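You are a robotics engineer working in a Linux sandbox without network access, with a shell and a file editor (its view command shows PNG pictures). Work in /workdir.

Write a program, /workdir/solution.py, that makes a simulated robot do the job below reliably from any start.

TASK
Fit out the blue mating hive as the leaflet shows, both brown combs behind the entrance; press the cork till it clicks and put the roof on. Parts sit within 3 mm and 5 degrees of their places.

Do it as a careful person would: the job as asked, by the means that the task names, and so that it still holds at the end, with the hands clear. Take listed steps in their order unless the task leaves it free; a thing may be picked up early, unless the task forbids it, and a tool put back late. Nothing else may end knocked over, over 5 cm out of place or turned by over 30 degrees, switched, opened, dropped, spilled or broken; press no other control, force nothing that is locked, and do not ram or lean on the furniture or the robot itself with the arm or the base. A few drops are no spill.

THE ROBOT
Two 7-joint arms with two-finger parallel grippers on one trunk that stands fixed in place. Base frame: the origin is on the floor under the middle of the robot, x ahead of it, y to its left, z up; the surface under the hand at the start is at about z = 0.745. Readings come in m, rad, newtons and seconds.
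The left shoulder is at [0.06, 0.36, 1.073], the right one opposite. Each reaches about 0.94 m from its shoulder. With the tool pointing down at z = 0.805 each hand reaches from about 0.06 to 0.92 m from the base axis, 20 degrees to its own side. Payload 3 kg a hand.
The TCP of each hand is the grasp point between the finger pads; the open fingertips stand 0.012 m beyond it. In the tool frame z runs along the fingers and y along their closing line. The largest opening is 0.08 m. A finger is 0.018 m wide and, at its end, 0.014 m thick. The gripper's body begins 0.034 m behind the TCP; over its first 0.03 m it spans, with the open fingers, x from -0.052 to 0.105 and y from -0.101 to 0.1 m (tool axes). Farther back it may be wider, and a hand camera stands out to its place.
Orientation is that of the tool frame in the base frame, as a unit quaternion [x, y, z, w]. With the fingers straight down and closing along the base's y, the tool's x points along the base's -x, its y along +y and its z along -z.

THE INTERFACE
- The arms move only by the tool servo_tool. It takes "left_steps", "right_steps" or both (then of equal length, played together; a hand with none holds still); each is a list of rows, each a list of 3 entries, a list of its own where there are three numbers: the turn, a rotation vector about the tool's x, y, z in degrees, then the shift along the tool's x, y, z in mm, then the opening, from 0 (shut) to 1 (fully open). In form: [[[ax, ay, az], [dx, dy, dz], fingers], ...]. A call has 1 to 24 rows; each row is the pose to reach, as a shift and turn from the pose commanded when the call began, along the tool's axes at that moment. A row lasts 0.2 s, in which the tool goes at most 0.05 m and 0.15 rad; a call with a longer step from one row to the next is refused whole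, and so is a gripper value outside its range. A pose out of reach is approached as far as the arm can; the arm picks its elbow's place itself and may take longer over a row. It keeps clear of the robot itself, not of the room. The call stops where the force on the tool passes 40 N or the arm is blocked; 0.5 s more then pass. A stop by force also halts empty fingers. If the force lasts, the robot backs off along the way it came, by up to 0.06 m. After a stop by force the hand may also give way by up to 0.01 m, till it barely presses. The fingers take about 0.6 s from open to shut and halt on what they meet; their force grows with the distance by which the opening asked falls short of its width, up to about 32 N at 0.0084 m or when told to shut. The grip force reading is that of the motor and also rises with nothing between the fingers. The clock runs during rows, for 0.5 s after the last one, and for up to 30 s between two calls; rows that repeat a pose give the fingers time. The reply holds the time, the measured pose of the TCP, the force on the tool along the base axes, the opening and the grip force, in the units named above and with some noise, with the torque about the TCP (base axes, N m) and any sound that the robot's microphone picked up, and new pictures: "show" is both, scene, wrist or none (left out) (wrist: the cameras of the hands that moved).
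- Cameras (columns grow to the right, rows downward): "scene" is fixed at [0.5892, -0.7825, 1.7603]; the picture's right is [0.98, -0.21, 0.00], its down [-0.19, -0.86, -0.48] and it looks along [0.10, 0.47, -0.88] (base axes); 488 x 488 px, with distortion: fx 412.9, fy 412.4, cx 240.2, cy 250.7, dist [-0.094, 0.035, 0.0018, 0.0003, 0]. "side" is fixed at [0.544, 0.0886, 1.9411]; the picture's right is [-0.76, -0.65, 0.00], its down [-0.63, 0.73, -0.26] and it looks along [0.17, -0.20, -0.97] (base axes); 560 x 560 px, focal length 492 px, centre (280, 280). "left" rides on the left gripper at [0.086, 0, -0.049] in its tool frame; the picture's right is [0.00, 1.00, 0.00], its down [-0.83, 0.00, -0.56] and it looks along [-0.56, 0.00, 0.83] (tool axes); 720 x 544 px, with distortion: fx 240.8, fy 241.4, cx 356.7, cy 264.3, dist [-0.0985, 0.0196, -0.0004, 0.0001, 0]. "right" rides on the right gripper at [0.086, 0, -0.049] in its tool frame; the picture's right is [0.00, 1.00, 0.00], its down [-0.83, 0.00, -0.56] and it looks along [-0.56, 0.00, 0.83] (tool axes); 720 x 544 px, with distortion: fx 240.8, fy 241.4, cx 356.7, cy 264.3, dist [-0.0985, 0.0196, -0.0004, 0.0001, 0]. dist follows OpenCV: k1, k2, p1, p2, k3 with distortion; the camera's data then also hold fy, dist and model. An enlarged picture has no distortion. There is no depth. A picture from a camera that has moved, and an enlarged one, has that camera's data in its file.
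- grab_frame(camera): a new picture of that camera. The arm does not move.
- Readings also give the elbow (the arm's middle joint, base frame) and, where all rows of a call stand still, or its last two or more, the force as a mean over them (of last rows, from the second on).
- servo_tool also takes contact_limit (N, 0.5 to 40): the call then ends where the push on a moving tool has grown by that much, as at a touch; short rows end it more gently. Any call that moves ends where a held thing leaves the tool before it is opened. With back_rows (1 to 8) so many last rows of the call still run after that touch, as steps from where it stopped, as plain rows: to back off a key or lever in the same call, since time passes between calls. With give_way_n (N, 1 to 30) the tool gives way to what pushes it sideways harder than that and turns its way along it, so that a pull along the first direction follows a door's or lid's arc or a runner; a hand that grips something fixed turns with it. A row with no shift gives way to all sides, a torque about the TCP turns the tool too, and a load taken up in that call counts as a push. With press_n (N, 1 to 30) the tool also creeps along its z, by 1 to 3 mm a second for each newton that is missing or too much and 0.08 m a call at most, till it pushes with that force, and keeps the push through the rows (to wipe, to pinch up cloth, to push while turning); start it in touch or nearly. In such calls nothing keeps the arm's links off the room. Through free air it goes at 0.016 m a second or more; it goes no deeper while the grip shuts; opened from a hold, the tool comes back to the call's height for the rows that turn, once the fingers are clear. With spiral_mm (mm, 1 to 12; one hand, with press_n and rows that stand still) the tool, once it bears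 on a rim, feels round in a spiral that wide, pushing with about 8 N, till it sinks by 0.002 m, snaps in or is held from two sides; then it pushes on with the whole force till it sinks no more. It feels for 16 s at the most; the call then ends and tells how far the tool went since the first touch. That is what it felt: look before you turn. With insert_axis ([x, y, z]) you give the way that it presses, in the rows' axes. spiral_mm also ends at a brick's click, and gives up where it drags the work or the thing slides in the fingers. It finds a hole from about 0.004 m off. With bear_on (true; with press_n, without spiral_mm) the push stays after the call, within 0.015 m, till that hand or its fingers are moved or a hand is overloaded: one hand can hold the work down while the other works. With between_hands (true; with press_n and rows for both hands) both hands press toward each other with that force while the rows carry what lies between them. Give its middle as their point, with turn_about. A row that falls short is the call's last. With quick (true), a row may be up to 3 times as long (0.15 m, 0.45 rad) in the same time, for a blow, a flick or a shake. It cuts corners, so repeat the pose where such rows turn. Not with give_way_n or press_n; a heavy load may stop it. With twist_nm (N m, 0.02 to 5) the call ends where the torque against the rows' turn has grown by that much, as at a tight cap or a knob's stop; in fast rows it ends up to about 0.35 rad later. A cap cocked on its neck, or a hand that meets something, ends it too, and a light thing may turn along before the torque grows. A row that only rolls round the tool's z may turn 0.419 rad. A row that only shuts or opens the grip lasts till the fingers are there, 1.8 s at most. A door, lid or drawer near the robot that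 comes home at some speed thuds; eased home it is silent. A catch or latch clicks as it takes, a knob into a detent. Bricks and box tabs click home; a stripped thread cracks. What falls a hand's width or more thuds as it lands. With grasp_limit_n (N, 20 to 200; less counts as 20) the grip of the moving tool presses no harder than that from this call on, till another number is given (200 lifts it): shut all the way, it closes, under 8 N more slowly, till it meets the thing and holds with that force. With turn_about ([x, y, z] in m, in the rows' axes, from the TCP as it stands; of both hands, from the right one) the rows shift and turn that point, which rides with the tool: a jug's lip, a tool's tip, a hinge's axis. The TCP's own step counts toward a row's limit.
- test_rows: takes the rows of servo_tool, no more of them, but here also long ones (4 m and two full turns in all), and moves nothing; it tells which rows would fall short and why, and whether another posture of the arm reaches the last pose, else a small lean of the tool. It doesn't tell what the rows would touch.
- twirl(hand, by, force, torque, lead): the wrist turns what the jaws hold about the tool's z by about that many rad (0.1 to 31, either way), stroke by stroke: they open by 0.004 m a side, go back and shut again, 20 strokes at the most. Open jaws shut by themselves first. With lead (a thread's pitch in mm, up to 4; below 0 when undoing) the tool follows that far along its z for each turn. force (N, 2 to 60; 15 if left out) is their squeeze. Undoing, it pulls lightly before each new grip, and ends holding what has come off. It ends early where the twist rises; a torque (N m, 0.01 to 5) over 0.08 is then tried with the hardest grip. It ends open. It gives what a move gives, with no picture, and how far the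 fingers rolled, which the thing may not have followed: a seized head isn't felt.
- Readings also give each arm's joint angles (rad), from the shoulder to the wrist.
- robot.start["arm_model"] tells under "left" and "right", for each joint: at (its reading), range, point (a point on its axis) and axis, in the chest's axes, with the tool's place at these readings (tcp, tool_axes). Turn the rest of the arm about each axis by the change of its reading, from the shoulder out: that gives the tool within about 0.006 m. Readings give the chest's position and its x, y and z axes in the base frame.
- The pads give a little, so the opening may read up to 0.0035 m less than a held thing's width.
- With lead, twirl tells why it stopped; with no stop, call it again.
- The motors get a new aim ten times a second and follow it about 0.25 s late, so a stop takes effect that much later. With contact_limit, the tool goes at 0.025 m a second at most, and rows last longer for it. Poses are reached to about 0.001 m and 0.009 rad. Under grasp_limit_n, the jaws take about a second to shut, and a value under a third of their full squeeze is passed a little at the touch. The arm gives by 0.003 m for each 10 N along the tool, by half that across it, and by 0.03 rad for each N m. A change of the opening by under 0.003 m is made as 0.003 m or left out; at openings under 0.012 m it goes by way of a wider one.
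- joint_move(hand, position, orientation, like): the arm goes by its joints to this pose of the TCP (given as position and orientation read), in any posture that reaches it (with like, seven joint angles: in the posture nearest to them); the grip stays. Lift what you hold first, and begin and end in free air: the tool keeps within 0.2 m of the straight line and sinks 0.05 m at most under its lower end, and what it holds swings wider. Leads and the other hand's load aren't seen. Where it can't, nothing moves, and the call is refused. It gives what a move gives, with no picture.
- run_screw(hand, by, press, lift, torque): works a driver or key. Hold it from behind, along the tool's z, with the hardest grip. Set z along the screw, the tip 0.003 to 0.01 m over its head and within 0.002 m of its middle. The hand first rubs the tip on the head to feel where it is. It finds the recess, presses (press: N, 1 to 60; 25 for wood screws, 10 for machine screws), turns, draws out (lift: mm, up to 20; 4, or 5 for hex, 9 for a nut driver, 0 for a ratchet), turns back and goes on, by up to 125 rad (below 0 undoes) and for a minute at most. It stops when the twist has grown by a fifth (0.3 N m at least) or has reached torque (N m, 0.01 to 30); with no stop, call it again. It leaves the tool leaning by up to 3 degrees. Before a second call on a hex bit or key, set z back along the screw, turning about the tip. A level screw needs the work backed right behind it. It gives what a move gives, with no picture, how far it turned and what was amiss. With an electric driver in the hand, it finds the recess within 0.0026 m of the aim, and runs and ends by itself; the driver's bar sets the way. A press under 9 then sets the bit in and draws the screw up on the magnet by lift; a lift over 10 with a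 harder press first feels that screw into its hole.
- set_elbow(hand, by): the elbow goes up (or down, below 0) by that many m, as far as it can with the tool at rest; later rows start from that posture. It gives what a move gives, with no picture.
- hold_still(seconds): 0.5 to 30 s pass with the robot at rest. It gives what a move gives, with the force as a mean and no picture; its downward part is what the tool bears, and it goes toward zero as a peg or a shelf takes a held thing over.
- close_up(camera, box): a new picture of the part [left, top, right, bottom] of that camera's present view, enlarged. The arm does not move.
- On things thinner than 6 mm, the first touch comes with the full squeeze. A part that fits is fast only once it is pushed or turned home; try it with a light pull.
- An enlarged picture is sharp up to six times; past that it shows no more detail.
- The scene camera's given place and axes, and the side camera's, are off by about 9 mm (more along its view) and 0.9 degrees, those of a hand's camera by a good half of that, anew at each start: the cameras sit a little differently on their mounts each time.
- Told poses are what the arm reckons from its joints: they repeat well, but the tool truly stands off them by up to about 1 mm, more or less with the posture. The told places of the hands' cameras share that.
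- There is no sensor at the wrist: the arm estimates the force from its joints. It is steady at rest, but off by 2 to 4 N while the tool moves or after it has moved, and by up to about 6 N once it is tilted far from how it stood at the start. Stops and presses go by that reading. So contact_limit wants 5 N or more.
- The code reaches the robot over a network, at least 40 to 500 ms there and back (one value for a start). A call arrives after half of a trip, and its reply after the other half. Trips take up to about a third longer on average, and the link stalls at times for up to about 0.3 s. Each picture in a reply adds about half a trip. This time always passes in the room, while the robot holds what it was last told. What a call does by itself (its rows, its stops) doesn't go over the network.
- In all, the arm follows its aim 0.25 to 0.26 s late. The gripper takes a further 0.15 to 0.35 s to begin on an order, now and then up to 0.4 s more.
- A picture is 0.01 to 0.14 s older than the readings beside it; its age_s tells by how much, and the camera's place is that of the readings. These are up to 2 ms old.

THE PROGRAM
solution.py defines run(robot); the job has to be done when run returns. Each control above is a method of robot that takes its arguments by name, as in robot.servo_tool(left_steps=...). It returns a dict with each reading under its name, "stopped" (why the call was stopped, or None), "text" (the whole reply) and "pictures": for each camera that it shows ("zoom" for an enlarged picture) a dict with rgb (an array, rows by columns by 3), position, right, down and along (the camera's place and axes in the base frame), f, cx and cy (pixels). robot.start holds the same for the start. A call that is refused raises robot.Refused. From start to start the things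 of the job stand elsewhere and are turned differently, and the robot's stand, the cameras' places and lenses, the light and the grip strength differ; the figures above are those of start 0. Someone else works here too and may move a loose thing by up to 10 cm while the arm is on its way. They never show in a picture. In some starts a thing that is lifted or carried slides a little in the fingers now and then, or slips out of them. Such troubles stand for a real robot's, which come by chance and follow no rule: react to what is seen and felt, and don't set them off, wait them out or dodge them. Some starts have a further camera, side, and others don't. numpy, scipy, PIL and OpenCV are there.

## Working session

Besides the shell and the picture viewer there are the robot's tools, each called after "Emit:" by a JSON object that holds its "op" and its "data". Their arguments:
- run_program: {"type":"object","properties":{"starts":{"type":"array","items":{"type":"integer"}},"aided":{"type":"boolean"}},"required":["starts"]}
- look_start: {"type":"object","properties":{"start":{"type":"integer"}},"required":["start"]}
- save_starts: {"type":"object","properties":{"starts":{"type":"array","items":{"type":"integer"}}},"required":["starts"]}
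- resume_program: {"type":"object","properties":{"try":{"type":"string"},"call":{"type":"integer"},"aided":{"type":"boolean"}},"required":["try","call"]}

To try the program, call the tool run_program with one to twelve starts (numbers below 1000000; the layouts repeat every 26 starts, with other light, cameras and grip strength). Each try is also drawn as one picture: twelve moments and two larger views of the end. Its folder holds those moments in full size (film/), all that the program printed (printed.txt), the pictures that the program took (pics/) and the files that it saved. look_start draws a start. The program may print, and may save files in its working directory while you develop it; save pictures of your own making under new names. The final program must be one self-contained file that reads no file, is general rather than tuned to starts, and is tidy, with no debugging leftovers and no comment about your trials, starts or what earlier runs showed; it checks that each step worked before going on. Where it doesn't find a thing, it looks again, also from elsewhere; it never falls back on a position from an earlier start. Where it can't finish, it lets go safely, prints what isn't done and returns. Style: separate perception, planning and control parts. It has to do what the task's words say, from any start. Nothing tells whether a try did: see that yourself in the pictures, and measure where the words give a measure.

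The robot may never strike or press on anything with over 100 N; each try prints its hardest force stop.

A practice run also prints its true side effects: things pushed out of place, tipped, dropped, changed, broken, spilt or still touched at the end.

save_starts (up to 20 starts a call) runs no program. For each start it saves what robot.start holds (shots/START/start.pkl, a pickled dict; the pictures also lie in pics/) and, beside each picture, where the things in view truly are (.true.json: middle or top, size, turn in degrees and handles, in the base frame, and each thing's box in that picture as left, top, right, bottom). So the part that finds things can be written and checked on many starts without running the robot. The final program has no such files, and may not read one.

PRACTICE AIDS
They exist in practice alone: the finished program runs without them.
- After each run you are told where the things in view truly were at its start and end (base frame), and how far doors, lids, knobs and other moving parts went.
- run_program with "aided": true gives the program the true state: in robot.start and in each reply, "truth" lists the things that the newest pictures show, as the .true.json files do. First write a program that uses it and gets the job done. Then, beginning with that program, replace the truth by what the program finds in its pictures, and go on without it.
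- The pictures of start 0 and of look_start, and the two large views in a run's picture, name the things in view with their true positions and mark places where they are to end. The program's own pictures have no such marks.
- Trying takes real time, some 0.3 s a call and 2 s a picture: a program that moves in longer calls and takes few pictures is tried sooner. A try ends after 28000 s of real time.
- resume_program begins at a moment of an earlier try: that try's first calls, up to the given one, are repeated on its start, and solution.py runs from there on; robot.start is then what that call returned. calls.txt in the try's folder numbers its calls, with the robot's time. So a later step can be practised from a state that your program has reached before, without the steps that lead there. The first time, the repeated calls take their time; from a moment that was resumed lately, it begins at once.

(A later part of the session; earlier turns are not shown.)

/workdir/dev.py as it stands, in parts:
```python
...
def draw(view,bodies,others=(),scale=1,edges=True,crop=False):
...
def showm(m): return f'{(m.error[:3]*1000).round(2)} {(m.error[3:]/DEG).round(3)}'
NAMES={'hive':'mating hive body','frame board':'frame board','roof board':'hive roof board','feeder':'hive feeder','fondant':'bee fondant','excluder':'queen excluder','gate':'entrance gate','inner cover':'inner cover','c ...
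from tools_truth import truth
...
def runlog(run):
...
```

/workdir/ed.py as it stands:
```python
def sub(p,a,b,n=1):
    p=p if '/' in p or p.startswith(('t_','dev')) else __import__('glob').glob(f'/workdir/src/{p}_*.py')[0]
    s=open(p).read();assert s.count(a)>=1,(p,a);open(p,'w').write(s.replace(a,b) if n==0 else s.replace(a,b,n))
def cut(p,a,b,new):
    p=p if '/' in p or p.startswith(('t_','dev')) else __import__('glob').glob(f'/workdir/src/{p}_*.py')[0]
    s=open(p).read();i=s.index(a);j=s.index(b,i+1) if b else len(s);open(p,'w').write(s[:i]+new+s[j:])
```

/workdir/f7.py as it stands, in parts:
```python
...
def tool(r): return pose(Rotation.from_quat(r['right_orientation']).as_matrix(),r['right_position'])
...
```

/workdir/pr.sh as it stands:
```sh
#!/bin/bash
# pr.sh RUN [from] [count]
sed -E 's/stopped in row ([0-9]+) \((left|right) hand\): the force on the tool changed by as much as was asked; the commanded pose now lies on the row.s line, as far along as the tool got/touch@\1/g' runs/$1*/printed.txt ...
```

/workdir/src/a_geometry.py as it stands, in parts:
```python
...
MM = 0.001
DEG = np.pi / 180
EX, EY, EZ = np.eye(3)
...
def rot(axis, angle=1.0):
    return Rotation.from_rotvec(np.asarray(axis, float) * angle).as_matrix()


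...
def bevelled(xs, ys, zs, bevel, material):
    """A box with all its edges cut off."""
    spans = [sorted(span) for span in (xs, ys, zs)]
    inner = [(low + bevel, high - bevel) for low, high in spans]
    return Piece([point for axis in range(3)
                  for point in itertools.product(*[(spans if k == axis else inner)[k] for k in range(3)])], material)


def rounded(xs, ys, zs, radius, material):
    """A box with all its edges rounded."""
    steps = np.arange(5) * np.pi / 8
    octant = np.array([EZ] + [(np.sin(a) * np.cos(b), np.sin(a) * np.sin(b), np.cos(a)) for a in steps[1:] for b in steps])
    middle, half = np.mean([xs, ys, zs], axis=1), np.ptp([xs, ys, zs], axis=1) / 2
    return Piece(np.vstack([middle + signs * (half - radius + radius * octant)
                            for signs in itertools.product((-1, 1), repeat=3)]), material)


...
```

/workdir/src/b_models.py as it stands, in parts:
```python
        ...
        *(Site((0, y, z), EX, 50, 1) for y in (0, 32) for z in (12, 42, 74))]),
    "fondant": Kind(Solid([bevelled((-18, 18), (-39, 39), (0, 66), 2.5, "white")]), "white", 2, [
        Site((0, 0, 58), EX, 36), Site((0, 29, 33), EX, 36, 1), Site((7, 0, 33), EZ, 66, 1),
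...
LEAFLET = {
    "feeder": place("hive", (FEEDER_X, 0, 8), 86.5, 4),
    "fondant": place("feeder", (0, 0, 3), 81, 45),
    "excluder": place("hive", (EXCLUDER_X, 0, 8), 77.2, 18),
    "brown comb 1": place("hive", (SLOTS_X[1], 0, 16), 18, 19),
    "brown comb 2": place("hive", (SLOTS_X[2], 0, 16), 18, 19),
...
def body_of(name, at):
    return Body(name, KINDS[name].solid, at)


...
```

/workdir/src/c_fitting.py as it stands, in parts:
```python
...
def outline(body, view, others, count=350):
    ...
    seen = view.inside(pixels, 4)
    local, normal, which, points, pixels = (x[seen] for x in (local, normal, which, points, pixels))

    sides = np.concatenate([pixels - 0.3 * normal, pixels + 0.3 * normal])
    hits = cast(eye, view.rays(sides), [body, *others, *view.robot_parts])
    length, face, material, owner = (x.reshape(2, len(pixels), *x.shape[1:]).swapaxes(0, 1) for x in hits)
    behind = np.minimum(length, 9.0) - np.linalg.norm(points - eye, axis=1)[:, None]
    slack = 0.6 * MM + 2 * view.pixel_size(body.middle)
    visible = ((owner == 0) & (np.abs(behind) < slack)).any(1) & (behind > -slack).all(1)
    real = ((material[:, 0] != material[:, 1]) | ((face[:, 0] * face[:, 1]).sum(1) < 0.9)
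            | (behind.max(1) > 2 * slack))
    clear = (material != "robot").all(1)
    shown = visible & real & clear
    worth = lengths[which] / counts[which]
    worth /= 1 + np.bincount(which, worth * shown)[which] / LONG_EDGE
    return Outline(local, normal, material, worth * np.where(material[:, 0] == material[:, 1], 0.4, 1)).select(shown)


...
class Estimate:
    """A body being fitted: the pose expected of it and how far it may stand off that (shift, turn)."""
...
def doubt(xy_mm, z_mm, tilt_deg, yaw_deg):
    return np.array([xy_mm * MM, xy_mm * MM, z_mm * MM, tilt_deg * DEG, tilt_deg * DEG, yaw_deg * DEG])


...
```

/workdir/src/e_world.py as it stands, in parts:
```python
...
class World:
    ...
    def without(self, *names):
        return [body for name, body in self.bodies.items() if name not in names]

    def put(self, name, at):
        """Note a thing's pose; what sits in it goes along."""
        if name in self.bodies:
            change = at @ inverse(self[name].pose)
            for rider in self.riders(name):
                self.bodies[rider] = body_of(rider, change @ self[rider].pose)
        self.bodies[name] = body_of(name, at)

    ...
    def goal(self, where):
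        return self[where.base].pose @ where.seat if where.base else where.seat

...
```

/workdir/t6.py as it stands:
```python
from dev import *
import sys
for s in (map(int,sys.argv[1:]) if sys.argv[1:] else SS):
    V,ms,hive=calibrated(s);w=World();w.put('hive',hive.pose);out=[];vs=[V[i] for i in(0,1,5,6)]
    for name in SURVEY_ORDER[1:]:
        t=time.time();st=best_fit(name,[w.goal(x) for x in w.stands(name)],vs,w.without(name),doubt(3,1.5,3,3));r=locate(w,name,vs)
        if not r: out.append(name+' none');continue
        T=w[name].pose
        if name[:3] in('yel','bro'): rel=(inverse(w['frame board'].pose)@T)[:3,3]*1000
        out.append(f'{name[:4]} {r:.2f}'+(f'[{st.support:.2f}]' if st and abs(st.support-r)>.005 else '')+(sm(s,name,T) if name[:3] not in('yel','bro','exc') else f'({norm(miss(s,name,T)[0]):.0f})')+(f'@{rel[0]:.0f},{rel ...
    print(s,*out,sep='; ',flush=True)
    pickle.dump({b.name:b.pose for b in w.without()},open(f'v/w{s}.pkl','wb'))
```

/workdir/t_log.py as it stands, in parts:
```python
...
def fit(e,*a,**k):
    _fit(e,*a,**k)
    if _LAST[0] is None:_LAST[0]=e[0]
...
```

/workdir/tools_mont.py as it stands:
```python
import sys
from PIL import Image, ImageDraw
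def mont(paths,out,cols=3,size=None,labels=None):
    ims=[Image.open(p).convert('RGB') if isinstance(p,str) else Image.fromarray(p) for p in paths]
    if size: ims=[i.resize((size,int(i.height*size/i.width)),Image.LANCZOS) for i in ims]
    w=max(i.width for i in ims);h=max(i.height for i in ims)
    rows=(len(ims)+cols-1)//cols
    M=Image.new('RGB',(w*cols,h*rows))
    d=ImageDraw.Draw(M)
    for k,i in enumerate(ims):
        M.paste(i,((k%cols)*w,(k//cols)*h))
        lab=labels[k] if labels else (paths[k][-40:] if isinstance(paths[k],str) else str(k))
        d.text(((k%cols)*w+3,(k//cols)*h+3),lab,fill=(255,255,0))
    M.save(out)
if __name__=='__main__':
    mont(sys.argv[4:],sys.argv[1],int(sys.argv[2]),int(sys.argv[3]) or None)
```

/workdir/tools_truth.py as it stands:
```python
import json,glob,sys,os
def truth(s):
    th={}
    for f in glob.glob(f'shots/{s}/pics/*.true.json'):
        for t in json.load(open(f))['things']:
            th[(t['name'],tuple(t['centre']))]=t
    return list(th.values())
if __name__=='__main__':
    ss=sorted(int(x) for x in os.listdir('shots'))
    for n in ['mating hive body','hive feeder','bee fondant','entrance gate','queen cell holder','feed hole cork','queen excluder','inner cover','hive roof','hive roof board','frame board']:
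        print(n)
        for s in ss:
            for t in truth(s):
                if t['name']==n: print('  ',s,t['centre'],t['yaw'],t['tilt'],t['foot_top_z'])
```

```bash
cd /workdir; ls runs v | head -150; ls runs/011*/ | head -80; ./pr.sh 011 1 120
```

```text
runs:
002_start0
003_start0
004_start12
005_start12
006_start12
007_start12
008_start0
008_start1
008_start2
008_start3
008_start4
008_start5
009_start10
009_start11
009_start12
009_start6
009_start7
009_start8
009_start9
010_start12
011_start12

v:
a.txt
b.txt
cal0.pkl
cal1.pkl
cal10.pkl
cal2.pkl
cal3.pkl
cal4.pkl
cal5.pkl
cal7.pkl
cal8.pkl
cal9.pkl
col0.pkl
col1.pkl
col10.pkl
col2.pkl
col3.pkl
col4.pkl
col5.pkl
col7.pkl
col8.pkl
col9.pkl
m.png
m12r.npy
m2.png
m3.png
w0.pkl
w1.pkl
w10.pkl
w2.pkl
w3.pkl
w4.pkl
w5.pkl
w7.pkl
w8.pkl
w9.pkl
x12l.npy
x12r.npy
calls.txt
film
film.png
log.pkl
o028_ffeeder.jpg
o034_fhive.jpg
o034_hfeeder.jpg
o040_fhive.jpg
o040_sfeeder.jpg
o042_fhive.jpg
o042_sfeeder.jpg
o044_fhive.jpg
o044_sfeeder.jpg
o046_ffondant.jpg
o052_ffeeder.jpg
o052_hfondant.jpg
o055_lhive.jpg
o057_lhive.jpg
o060_ffeeder.jpg
o060_hfondant.jpg
o065_ffeeder.jpg
o065_sfondant.jpg
o067_ffeeder.jpg
o067_sfondant.jpg
o069_ffeeder.jpg
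o069_sfondant.jpg
o084_lfondant.jpg
o087_lfondant.jpg
o089_lfondant.jpg
o091_lfondant.jpg
o109_lfondant.jpg
o111_lfondant.jpg
o128_lfondant.jpg
o131_lfondant.jpg
o133_lfondant.jpg
o147_fexcluder.jpg
o153_fhive.jpg
o153_hexcluder.jpg
o155_fhive.jpg
o155_hexcluder.jpg
o160_fhive.jpg
o160_hexcluder.jpg
o165_fhive.jpg
o165_hexcluder.jpg
o170_fhive.jpg
o170_hexcluder.jpg
o175_fhive.jpg
o175_hexcluder.jpg
o180_fhive.jpg
o180_hexcluder.jpg
o187_fhive.jpg
o187_hexcluder.jpg
o189_fhive.jpg
o189_hexcluder.jpg
o194_fhive.jpg
o194_hexcluder.jpg
o196_fhive.jpg
o196_hexcluder.jpg
pics
printed.txt
solution.py
[12 33s] locate hive 0.40  [ 706. -154.  795.] yaw -91  true[ 7.6  0.8 -0.1] tilt 0/0
[18 56s] calibrate -> right True [ 2.  -2.7 -4.9] [ 0.64 -0.48 -0.4 ] true[-1.3  0.  -0.1] tilt 0/0
[25 80s] calibrate -> left True [-1.4  4.7 -9.8] [-0.05 -0.03  0.08] true[-0.7 -0.5 -0.1] tilt 0/0
[25 86s] locate frame board 0.50  [ 768. -447.  790.] yaw -89  true[-1.3 -0.9  0. ] tilt 0/0
[25 91s] locate feeder 0.59  [ 700. -548.  799.] yaw 92  true[-1.2  0.   0. ] tilt 0/0
[25 98s] locate fondant 0.48  [ 698. -468.  790.] yaw 92  true[-0.  -0.4 -0.3] tilt 2/0
[25 100s] locate gate 0.56 frame board [ 649. -367.  783.] yaw -88  true[-0.3 -0.2  0.7] tilt 3/4
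[25 100s] locate cell holder 0.80 frame board [ 721. -392.  785.] yaw -89  true[-0.5 -0.4  0.9] tilt 0/0
[25 100s] locate cork 0.67 frame board [ 720. -337.  794.] yaw -89  true[ 0.4  0.  -0.4] tilt 1/0
[25 102s] locate excluder 0.55 frame board [ 828. -330.  798.] yaw -89  true[-2.5 -1.9 -0.5] tilt 1/0
[25 107s] locate yellow frame 1 0.51 frame board [ 835. -511.  805.] yaw -88  true[-2.  -1.   0.6] tilt 0/0
[25 112s] locate yellow frame 2 0.50 frame board [ 833. -468.  805.] yaw -88  true[-1.5 -1.   0.7] tilt 0/0
[25 116s] locate yellow frame 3 0.50 frame board [ 832. -426.  805.] yaw -88  true[-1.1 -1.6  0.9] tilt 2/0
[25 117s] locate brown comb 1 0.76 frame board [ 837. -554.  804.] yaw -88  true[-1.1 -1.2 -0.1] tilt 1/0
[25 122s] locate brown comb 2 0.60 frame board [ 829. -382.  805.] yaw -88  true[-2.6 -1.4  0.8] tilt 1/0
[25 125s] locate roof 0.80  [925. 225. 789.] yaw 100  true[-0.3 -1.3  0.9] tilt 1/0
[25 129s] locate inner cover 0.80  [709. 181. 766.] yaw 79  true[-0.  -0.7 -0.6] tilt 7/7
[25 133s] locate roof board 0.65  [848. 237. 751.] yaw 103  true[-0.7 -1.2 -0.1] tilt 0/0
[25 133s] step =========== feeder
[25 134s] from_table -> r c=0.0 w=3 tcp=[24, 0, 78] lean=0 hd=2 to hive lean=0 hd=-2
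[28 172s] follow feeder True 0.61/1418 [-0.2 -0.6  0.2] [-0.2  0.  -0. ]  true[-0.7 -0.1  0.2] tilt 0/0
[30 180s] grip -> width 3.1 F [ 0.7 -0.1  0.3]
[34 202s] load feeder 0.55/1306 [-0.4 -0.1  0. ] [ 0.  -0.4  0.1]  true[-0.9 -0.6 -0.1] tilt 1/0
[34 202s] follow hive True 0.80/3266 [-0.3 -0.8  0.3] [-0.1 -0.   0.1]  true[-1.4 -0.2  0.2] tilt 0/0
[37 225s] insert -> True above seat [0.4 0.1 0.2] [-0.   0.2 -0.2] F [ 1.3 -1.1 -0.2]
[40 233s] follow hive True 0.85/5764 [ 0.2  0.2 -0.3] [ 0.  -0.1 -0.1]  true[-1.2 -0.3 -0.1] tilt 0/0
[40 234s] SEAT feeder 0.39/1244 off 0.5mm 0.5deg [ 0.3  0.5 -0. ] [ 0.  -0.  -0.5]  true[-0.4 -0.3 -0.2] tilt 0/0
[44 244s] follow hive True 0.76/14524 [-0.1  0.  -0.1] [-0.   0.1  0.1]  true[-1.2 -0.3 -0.2] tilt 0/0
[44 245s] SEAT feeder 0.42/3944 off 0.6mm 0.6deg [0.4 0.4 0.1] [-0.1  0.  -0.6]  true[-0.3 -0.1 -0.3] tilt 0/0
[44 245s] step =========== fondant
[44 245s] from_table -> r c=6.3 w=36 tcp=[0, 0, 63] lean=2 hd=2 to feeder lean=0 hd=-2
[46 252s] follow fondant True 0.72/1293 [ 0.5  0.6 -1.1] [ 0.9 -0.8  0.1]  true[-0.1 -0.4 -1.4] tilt 1/0
[48 262s] grip -> width 33.9 F [-0.3 -0.2  0.9]
[52 284s] load fondant 0.35/1194 [ 0.5 -0.2 -0.7] [-0.   0.3 -0.2]  true[ 0.5 -0.6 -0.7] tilt 1/1
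[52 284s] follow feeder False 0.36/265 [-0.2  1.4  0.7] [ 0.6  0.1 -0.3]  true[-1.2 -0.2  0.4] tilt 1/0
fondant: the feeder is not where it was
[57 308s] locate hive 0.78  [ 696. -155.  795.] yaw -92  true[-1.5 -0.1 -0.1] tilt 0/0
[57 308s] from_hand -> r c=6.3 w=36 tcp=[0, 0, 62] lean=1 hd=63 to feeder lean=1 hd=-2
[60 325s] load fondant 0.31/1185 [ 0.1  0.  -0.1] [ 0.1  0.2 -0.2]  true[ 0.1 -0.8 -0.7] tilt 1/1
[60 325s] follow feeder True 0.43/291 [-0.4  0.6 -0.1] [0.8 0.5 0.4]  true[-0.8 -0.1 -0.4] tilt 1/0
[62 338s] insert -> True above seat [-0.4  0.4 39. ] [-0.3  0.1 -0. ] F [ 1.8 -0.1 -1.5]
[65 345s] follow feeder False 0.36/1540 [-0.2 -3.   0.9] [-1.2 -0.5  0.1]  true[1.3 0.3 0.5] tilt 0/0
[65 346s] SEAT fondant 0.18/938 off 2.5mm 0.4deg [-1.9  1.6 -0.1] [0.  0.  0.4]  true[-0.5  2.  -1.2] tilt 1/0
[69 357s] follow feeder True 0.38/4797 [-0.6 -0.6 -0.3] [-0.9 -0.2  0.2]  true[-0.9  0.1 -0.6] tilt 0/0
[69 358s] SEAT fondant 0.25/2800 off 4.7mm 3.9deg [-6.  -0.1 -2.7] [-0.   3.8  0.7]  true[ 1.1 -0.7 -4.2] tilt 4/0
[73 373s] locate fondant 0.00    
[79 405s] locate fondant 0.00    
[79 411s] locate fondant 0.00    
[91 454s] follow hive True 0.69/11088 [ 0.2 -0.   0.7] [ 0.1 -0.1 -0. ]  true[-1.6 -0.2  0.6] tilt 0/0
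[91 460s] follow frame board True 0.57/5695 [-0.4  0.4  0.8] [ 0.4 -0.1  0.1]  true[-1.2 -0.4  0.8] tilt 0/0
[91 460s] follow roof True 0.80/3459 [0.4 0.3 0.6] [0.3 0.  0.1]  true[-0.5 -1.   1.6] tilt 1/0
[91 460s] follow inner cover True 0.80/2433 [ 0.5 -0.1  0.4] [-0.4 -0.2 -0. ]  true[ 0.1 -0.2 -0.2] tilt 7/7
[91 460s] follow roof board True 0.84/789 [ 0.7 -0.1 -1.8] [-0.2  0.1 -0. ]  true[-0.7 -0.6 -1.9] tilt 0/0
[91 467s] locate fondant 0.47  [ 704. -245.  790.] yaw 89  true[-0.7 -0.5 -0.3] tilt 3/0
[95 494s] locate fondant 0.00    
[101 526s] locate fondant 0.00    
[101 533s] locate fondant 0.00    
[113 577s] follow hive True 0.77/7237 [-0.2  0.7  0.3] [0.1 0.1 0.2]  true[-1.  -0.2  0.8] tilt 0/0
[113 583s] follow frame board True 0.58/5164 [-1.6  1.   0.2] [0.4 0.3 0.5]  true[-0.6  0.9  1. ] tilt 1/0
[113 583s] follow roof True 0.89/2777 [ 0.4 -0.9 -1.5] [ 0.2  0.2 -0.3]  true[ 0.4 -0.3  0.1] tilt 1/0
[113 583s] follow inner cover True 0.81/1678 [ 0.2  0.3 -0.5] [ 0.9  0.3 -0.3]  true[ 0.1  0.1 -0.7] tilt 6/7
[113 583s] follow roof board True 0.81/756 [ 0.3 -0.   0. ] [ 0.1 -0.1 -0.1]  true[-0.7 -0.3 -1.9] tilt 0/0
[113 589s] locate fondant 0.50  [ 703. -244.  792.] yaw 89  true[-2.3 -0.1  2. ] tilt 2/0
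[117 614s] locate fondant 0.00    
[123 642s] locate fondant 0.00    
[123 649s] locate fondant 0.00    
[135 702s] follow hive True 0.64/6332 [-0.4 -0.9  0.5] [-0.1  0.   0. ]  true[-1.8  0.2  1.3] tilt 0/0
[135 702s] follow frame board True 0.67/4803 [ 0.4 -0.2  0.7] [-0.   0.2 -0.2]  true[-0.8  0.3  1.8] tilt 1/0
[135 702s] follow roof True 0.82/3984 [-0.9  0.2  0.8] [-0.2 -0.4  0.2]  true[ 0.2 -1.4  0.9] tilt 1/0
[135 702s] follow inner cover True 0.73/2192 [-1.  -0.5 -0.3] [-0.5  0.7 -0. ]  true[ 0.3 -0.9 -1. ] tilt 6/7
[135 702s] follow roof board True 0.68/864 [-0.6  0.4  0.2] [0.  0.1 0.2]  true[-1.  -0.9 -1.7] tilt 0/0
[135 707s] locate fondant 0.51  [ 705. -245.  790.] yaw 89  true[ 0.1 -0.9  0.4] tilt 1/0
[139 724s] locate fondant 0.00    
[145 751s] locate fondant 0.00    
[145 758s] locate fondant 0.00    
fondant: the fondant was not found
[145 758s] step =========== excluder
[145 759s] from_table -> r c=3.9 w=4 tcp=[0, -1, 81] lean=16 hd=2 to hive lean=15 hd=-2
[147 778s] follow excluder True 0.68/541 [-0.6 -2.6 -0.4] [-1.8  0.6 -0.1]  true[-4.3 -0.1  2.5] tilt 1/0
[149 785s] grip -> width 3.3 F [1.7 0.6 0.3]
[153 805s] load excluder 0.34/517 [-0.2  0.1  0.3] [ 0.2  0.6 -0. ]  true[-3.1  0.6  2.1] tilt 1/1
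[153 805s] follow hive True 0.86/5228 [-0.   0.9 -0.8] [ 0.1  0.1 -0.1]  true[-1.1  0.1  0.5] tilt 0/0
[155 814s] load excluder 0.43/570 [-0.4  0.2  0.1] [-0.3 -0.1  0. ]  true[-3.4  0.1  2.3] tilt 1/2
[155 814s] follow hive True 0.86/5341 [ 0.  -0.3 -0.1] [ 0. -0. -0.]  true[-1.4  0.1  0.3] tilt 0/0
[157 824s]    reply touch@9 touch@9 F [ 1.7  0.4 -0.7] z 907.1
[158 827s] insert -> False above seat [-0.5  1.2 83.7] [0.2 0.4 0.1] F [ 0.1 -0.3 -2. ]
[160 832s] load excluder 0.38/582 [ 9.7  0.1 -2.9] [-0.1  8.9  0.1]  true[-6.6  0.5  1.4] tilt 9/2
[160 832s] follow hive True 0.86/5355 [-0.1  0.1 -0. ] [-0.  0. -0.]  true[-1.2  0.1  0.3] tilt 0/0
[162 848s]    reply touch@10 touch@10 F [ 0.4  0.2 -0.6] z 900.1
[163 852s] insert -> False above seat [-0.5 -0.3 83. ] [-0.6  0.  -0.3] F [ 0.8  1.  -2.6]
[165 858s] load excluder 0.29/559 [-0.  -0.2  0. ] [ 0.2  1.  -0.1]  true[-5.9 -0.   0.9] tilt 2/11
[165 858s] follow hive True 0.84/5655 [ 0.9  3.5 -0.1] [0.  0.  0.9]  true[-0.8 -0.1  0.2] tilt 0/0
[167 871s]    reply touch@11 touch@11 F [ 0.5  0.5 -2.5] z 897.7
[168 876s] insert -> False above seat [-2.2  1.1 83.3] [ 0.1  0.3 -0.2] F [ 1.3  0.7 -1.6]
[170 881s] load excluder 0.64/516 [-10.3  -0.2   2.4] [ 0.  -7.1  0.2]  true[-0.9  0.4  2.1] tilt 7/11
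[170 881s] follow hive True 0.83/5585 [0.7 4.1 0.2] [-0.   0.   1.4]  true[-0.7 -0.2  0.3] tilt 0/0
[172 896s]    reply touch@15 touch@15 F [ 1.8 -0.2 -1.7] z 880.2
[173 903s] insert -> False above seat [-0.3 -1.1 82.5] [-0.1 -0.1  0.4] F [ 1.7  0.5 -1.2]
[175 909s] load excluder 0.47/538 [ 0.3  0.1 -0.1] [-0.2  0.4  0.1]  true[-0.   0.1  2.4] tilt 2/4
[175 909s] follow hive True 0.89/5374 [ 0.3  0.2 -0. ] [-0.  -0.   0.1]  true[-0.5  0.5  0.3] tilt 0/0
[177 921s]    reply touch@9 touch@9 F [ 0.6  0.4 -0.2] z 904.9
[178 924s] insert -> False above seat [-0.1  0.6 82.7] [-0.  -0.1 -0.2] F [ 0.9  1.2 -1.5]
[180 930s] load excluder 0.45/534 [ 0.5  0.  -0.1] [-0.   0.6 -0. ]  true[-0.5 -0.1  3. ] tilt 3/5
[180 930s] follow hive True 0.87/5423 [ 0.  -0.1  0.2] [ 0. -0.  0.]  true[-0.6  0.5  0.5] tilt 0/0
[182 943s]    reply touch@15 touch@15 F [ 2.1 -0.2 -1.7] z 880.4
[183 949s] insert -> False above seat [-1.1  0.6 83.6] [0.1 0.1 0.1] F [ 2.2 -0.1 -1.2]
excluder: the excluder did not go in
[184 952s] from_hand -> r c=3.8 w=4 tcp=[0, -8, 80] lean=20 hd=1 to hive lean=19 hd=1
[187 962s] load excluder 0.54/634 [21.1  0.  -8.2] [ 0. 18.  0.]  true[-9.6 -0.5  0.9] tilt 18/4
[187 962s] follow hive True 0.87/5186 [ 0.2  0.8 -0.1] [-0.   0.   0.2]  true[-0.7  0.2  0.5] tilt 0/0
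[189 974s] load excluder 0.62/456 [-8.2  0.2  9.6] [-0.2 -7.8  0.2]  true[-3.1  0.2 -4.4] tilt 8/22
[189 975s] follow hive True 0.75/4162 [-0.  -0.5 -0.3] [-0.1  0.1  0.1]  true[-1.2  0.1  0.1] tilt 0/0
excluder: the right arm did not get there: out of reach
[191 986s] from_hand -> r c=3.5 w=4 tcp=[0, -11, 85] lean=29 hd=1 to hive lean=30 hd=1
[194 995s] load excluder 0.43/536 [-0.5 -0.3  0.3] [ 0.2  0.3 -0.3]  true[-2.7 -0.3 -4.2] tilt 3/14
[194 995s] follow hive True 0.88/5259 [-0.2  0.1  0.1] [ 0.1 -0.  -0.2]  true[-1.2  0.3  0.2] tilt 0/0
[196 1003s] load excluder 0.55/623 [ 21.    0.2 -11.5] [-0.1 17.7  0.2]  true[-14.3  -0.1  -6.5] tilt 18/15
[196 1003s] follow hive True 0.87/5385 [ 0.2 -0.   0. ] [ 0. -0.  0.]  true[-1.2  0.1  0.2] tilt 0/0
excluder: the right arm did not get there: out of reach
Not done: fondant, excluder, brown comb 1, brown comb 2, yellow frame 1, yellow frame 2, yellow frame 3, gate, inner cover, cell holder, cork, roof
```

View /workdir/start0/pics/000_scene.png

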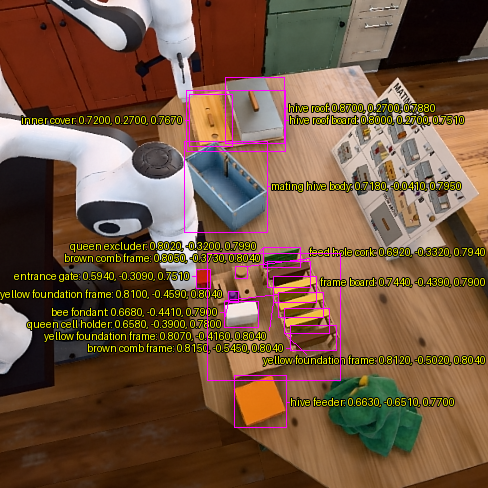

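```bash
cd /workdir; (python3 t6.py 0 1 2 3 4 > v/a.txt 2>&1 &) ; python3 t6.py 5 7 8 9 10 > v/b.txt 2>&1; sleep 20; cat v/a.txt v/b.txt; python3 tools_mont.py v/m.png 2 720 runs/011*/o147_fexcluder.jpg runs/011*/o153_hexcluder.jpg runs/011*/o155_hexcluder.jpg runs/011*/o160_hexcluder.jpg; ls pics | head
```

```text
0; fram 0.56(-1.1,0.2,-0.1|0,0)5s; feeder none; fond 0.63(-0.9,-0.3,-0.3|0,1)6s; gate 0.72[0.02](-1.4,-1.5,0.3|0,-1); cell 0.72[0.00](-1.5,-0.2,2.9|-5,2); cork 0.72(-0.9,0.9,-0.8|0,1); excl 0.58(2); yell 0.65(1)@67,66,21; yell 0.58(1)@-20,65,214s; yell 0.65(1)@23,66,21; brow 0.84(0)@110,66,20; brow 0.74(1)@-62,65,20; roof 0.89(0.8,-0.4,0.1|-0,1); inne 0.86(0.5,-1.0,-0.3|0,0)3s; roof 0.66(0.2,-2.4,-0.1|0,0)3s
1; fram 0.61(-1.3,-1.3,0.0|-1,0)5s; feed 0.90(-1.4,-0.7,-0.3|-0,1)3s; fond 0.63(-1.6,-4.6,-1.6|-1,8)6s; gate 0.74(-0.6,-0.1,1.2|-0,-1); cell 0.84[0.00](-1.8,-0.6,1.7|6,-1); cork 0.78(-0.6,-0.6,-0.4|-1,0); excl 0.86(1); yell 0.55(3)@25,64,214s; yell 0.59(3)@67,65,214s; yell 0.51(2)@-20,65,214s; brow 0.80(2)@-63,64,21; brow 0.82(2)@109,66,20; roof 0.85(-0.3,-2.0,0.4|0,1); inne 0.82(0.2,-2.1,0.3|0,2)3s; roof 0.77(-1.3,-2.0,-0.0|-1,0)
2; fram 0.63(0.5,0.9,-0.0|-0,0)5s; feed 0.75(1.2,0.6,-0.7|0,0)3s; fond 0.66(0.6,-0.3,-0.8|0,3)5s; gate 0.84[0.04](0.1,0.5,-0.9|2,-1); cell 0.73[0.00](0.5,0.8,1.9|6,-2); cork 0.75(0.6,0.9,-1.2|-0,1); excl 0.64(2); yell 0.60(1)@25,66,214s; yell 0.61(1)@67,66,214s; yell 0.53(2)@-19,65,214s; brow 0.81(1)@110,66,21; brow 0.78(1)@-62,65,21; roof 0.78(-3.2,-0.0,1.1|-0,0); inne 0.83(-1.2,-1.4,-0.6|-0,0)3s; roof 0.79(-1.8,-0.4,-0.1|0,0)
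3; fram 0.62(-1.2,1.3,-0.0|-0,0)5s; feed 0.81(-0.5,1.5,0.0|0,1)3s; fond 0.55(-0.9,1.4,-0.8|-1,2)5s; gate 0.75[0.02](-0.3,1.2,0.7|-0,-1); cell 0.79[0.00](-0.8,1.7,2.7|6,2); cork 0.84(0.3,1.8,-1.1|-0,0); excl 0.85(1); yell 0.64(1)@69,66,20; yell 0.62(1)@24,65,204s; yell 0.60(2)@-20,65,214s; brow 0.85(1)@110,67,20; brow 0.84(1)@-62,65,20; roof 0.91(-1.3,0.7,0.7|0,1); inne 0.79(-1.1,-0.1,-0.6|1,0)4s; roof 0.75(-1.8,-0.5,-0.1|0,0)3s
5; fram 0.65(-0.1,-1.7,-0.0|0,0)5s; feed 0.77(0.9,-1.3,-0.0|0,0)4s; fond 0.60(0.7,-2.5,-1.6|0,2)6s; gate 0.81[0.02](0.2,-1.3,-0.8|-0,-2); cell 0.79(0.2,-0.9,1.0|0,0); cork 0.78(1.1,-1.0,-1.1|0,1); excl 0.81(2); yell 0.63(2)@67,66,20; yell 0.64(1)@20,64,21; yell 0.59(2)@-20,65,214s; brow 0.89(1)@-63,65,20; brow 0.84(1)@110,66,20; roof 0.95(1.1,0.0,-0.3|-0,1); inne 0.86(0.9,0.1,-1.0|-0,-0)4s; roof 0.61(-0.5,-0.9,-0.1|-0,0)3s
7; fram 0.59(-2.3,-1.2,-0.0|-1,0)5s; feed 0.69(-2.5,0.6,1.7|-1,1)4s; fond 0.49(-2.2,-1.4,0.2|0,3)6s; gate 0.65(-0.6,0.6,1.1|-1,-2); cell 0.49[0.00](6.3,8.2,-2.2|-3,-4); cork 0.74(-0.8,0.2,-0.1|-1,0); excl 0.75(1); yell 0.65(3)@23,65,21; yell 0.64(2)@66,66,21; yell 0.56(2)@-20,65,214s; brow 0.78(2)@109,66,21; brow 0.74(2)@-62,65,21; roof 0.85(0.3,0.1,-0.5|0,1); inne 0.80(-0.4,-0.3,-0.1|0,0)3s; roof 0.57(-5.1,-1.0,-0.0|0,0)3s
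8; fram 0.56(-2.6,0.2,0.1|-1,0)5s; feed 0.60(-0.1,2.1,-1.3|-1,1)4s; fond 0.58(-1.9,1.2,-1.1|-0,1)6s; gate 0.58[0.02](-2.2,2.1,1.4|-0,-4); cell 0.86[0.00](-1.2,-0.7,4.7|-1,-0); cork 0.62(1.2,1.8,-0.4|-1,1); excl 0.65(2); yell 0.57(2)@-19,66,214s; yell 0.61(3)@23,66,214s; yell 0.68(3)@66,66,21; brow 0.73(3)@109,66,21; brow 0.66(1)@-62,65,20; roof 0.82(-0.9,-0.4,0.3|-0,1); inne 0.82(-0.7,0.1,-0.3|-0,1)3s; roof 0.62(1.0,-1.5,-0.0|-0,0)3s
9; fram 0.63(-1.1,-0.0,0.0|-0,0)5s; feed 0.87(-0.3,-1.0,0.4|-0,1)4s; fond 0.58(-0.8,0.5,-0.7|-0,179)5s; gate 0.69[0.05](-0.9,-0.1,-0.2|0,-3); cell 0.78(-0.6,-0.5,1.5|-0,0); cork 0.77(-0.6,0.2,-1.0|-0,1); excl 0.64(1); yell 0.66(2)@-19,65,21; yell 0.69(1)@23,65,21; yell 0.75(1)@67,66,20; brow 0.87(1)@110,67,20; brow 0.80(0)@-62,65,20; roof 0.88(-0.8,0.1,0.4|-0,1); inne 0.76(0.5,-1.6,-0.3|0,2); roof 0.59(-0.8,-1.0,-0.0|-1,0)
10; fram 0.56(0.3,-2.6,-0.0|-0,0)5s; feed 0.77(0.5,-2.5,1.6|0,1)4s; fond 0.59(1.0,-3.3,-0.4|1,2)5s; gate 0.74(-0.2,-2.4,0.3|-0,-1); cell 0.64(0.6,-2.8,0.9|-0,0); cork 0.79(-0.5,-1.7,-1.0|-0,0); excl 0.54(2); yell 0.62(2)@-20,65,21; yell 0.69(2)@23,66,21; yell 0.72(3)@66,66,21; brow 0.83(2)@-63,65,21; brow 0.81(3)@110,67,21; roof 0.83(1.8,0.9,-1.1|0,1); inne 0.85(1.6,0.1,-0.6|0,-1)3s; roof 0.66(3.2,-0.2,-0.0|0,0)3s
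```

View /workdir/v/m.png

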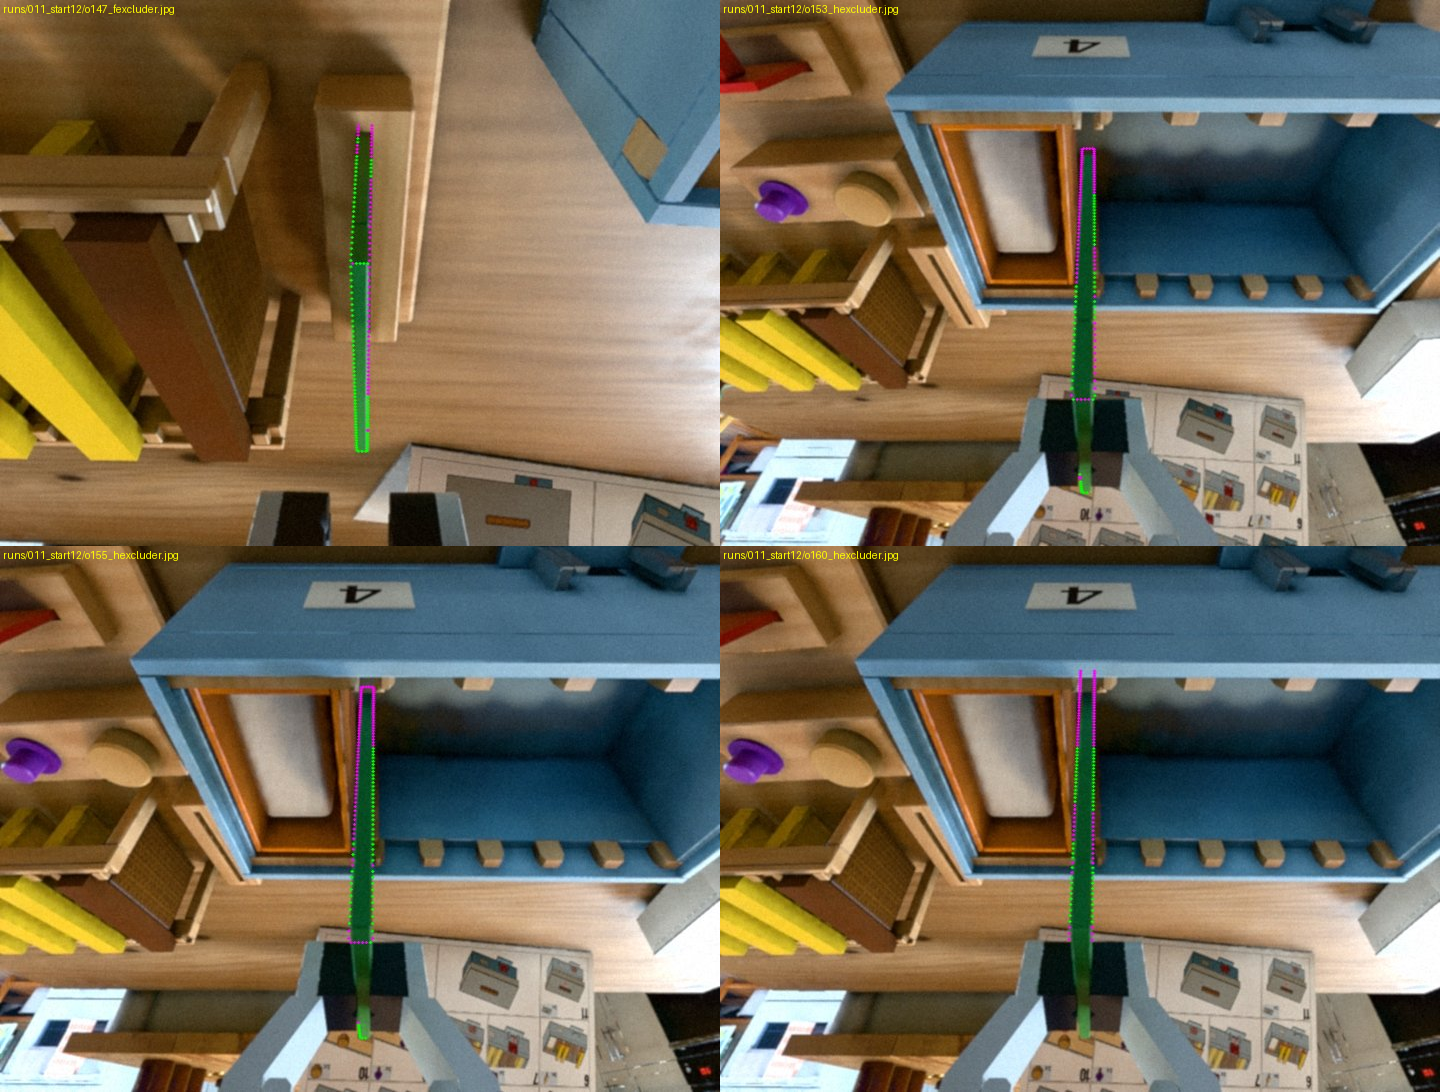

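```bash
cd /workdir; python3 - <<'E'
from ed import *
sub('c',"""    visible = ((owner == 0) & (np.abs(behind) < slack)).any(1) & (behind > -slack).all(1)
""","""    own, unhidden = owner == 0, behind > -slack
    visible = own.any(1) & unhidden.any(1) & (own | unhidden).all(1)
""")
sub('a',"""    octant = np.array([EZ] + [(np.sin(a) * np.cos(b), np.sin(a) * np.sin(b), np.cos(a)) for a in steps[1:] for b in steps])
""","""    octant = np.array([EZ] + [rot(EZ, around) @ rot(EY, down) @ EZ for down in steps[1:] for around in steps])
""")
sub('b','bevelled((-18, 18), (-39, 39), (0, 66), 2.5, "white")','rounded((-17.7, 17.7), (-39, 39), (0, 66), 5, "white")')
E
cat > s3.py <<'E'
from dev import *
V,ms=runlog('011')
ims=[]
for n in (46,52,60,65,67,69):
    v=V[n];w=v.world
    if v.load:
        e=Estimate(v.load,np.array([2*MM,.6*MM,2*MM,DEG,3*DEG,DEG]),v.tool[:3,:3]);o=w.without()
    elif n==46: e=Estimate(w['fondant'],doubt(4,2,3,4));o=w.without('fondant')
    else:
        w.put('feeder',V[60].world['feeder'].pose);e=Estimate(body_of('fondant',w.goal(LEAFLET['fondant'])),doubt(3,.5,.5,2));o=w.without('fondant')
    t=time.time();fit([e],[v],o,(3,2,1,.6,.5));print(n,e.support,e.expected_worth,(e.body.middle*1000).round(1),v.truth and v.truth['bee fondant'][0]['centre'],time.time()-t)
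    Image.fromarray(draw(v,[e.body],o)).save(f'v/x{n}.png');ims.append(f'v/x{n}.png')
os.system('python3 tools_mont.py v/m.png 3 640 '+' '.join(ims))
E
python3 s3.py
```

```text
46 0.8192729448865509 269.85070428225265 [ 695.8 -468.6  790.9] None 0.08285164833068848
52 0.6818808957911072 248.79611203409053 [ 706.4 -240.2  874.7] None 0.08325481414794922
60 0.665069095430963 248.54256302175827 [ 706.1 -239.6  874.2] None 0.08090448379516602
65 0.16213090133765584 152.67748338302164 [ 704.9 -242.3  788.9] None 0.09465456008911133
67 0.19134874038811106 260.87679855956253 [ 704.5 -242.7  788.9] None 0.08736371994018555
69 0.43714821360325373 152.0960355612125 [ 704.8 -243.6  788.9] None 0.07749438285827637
```

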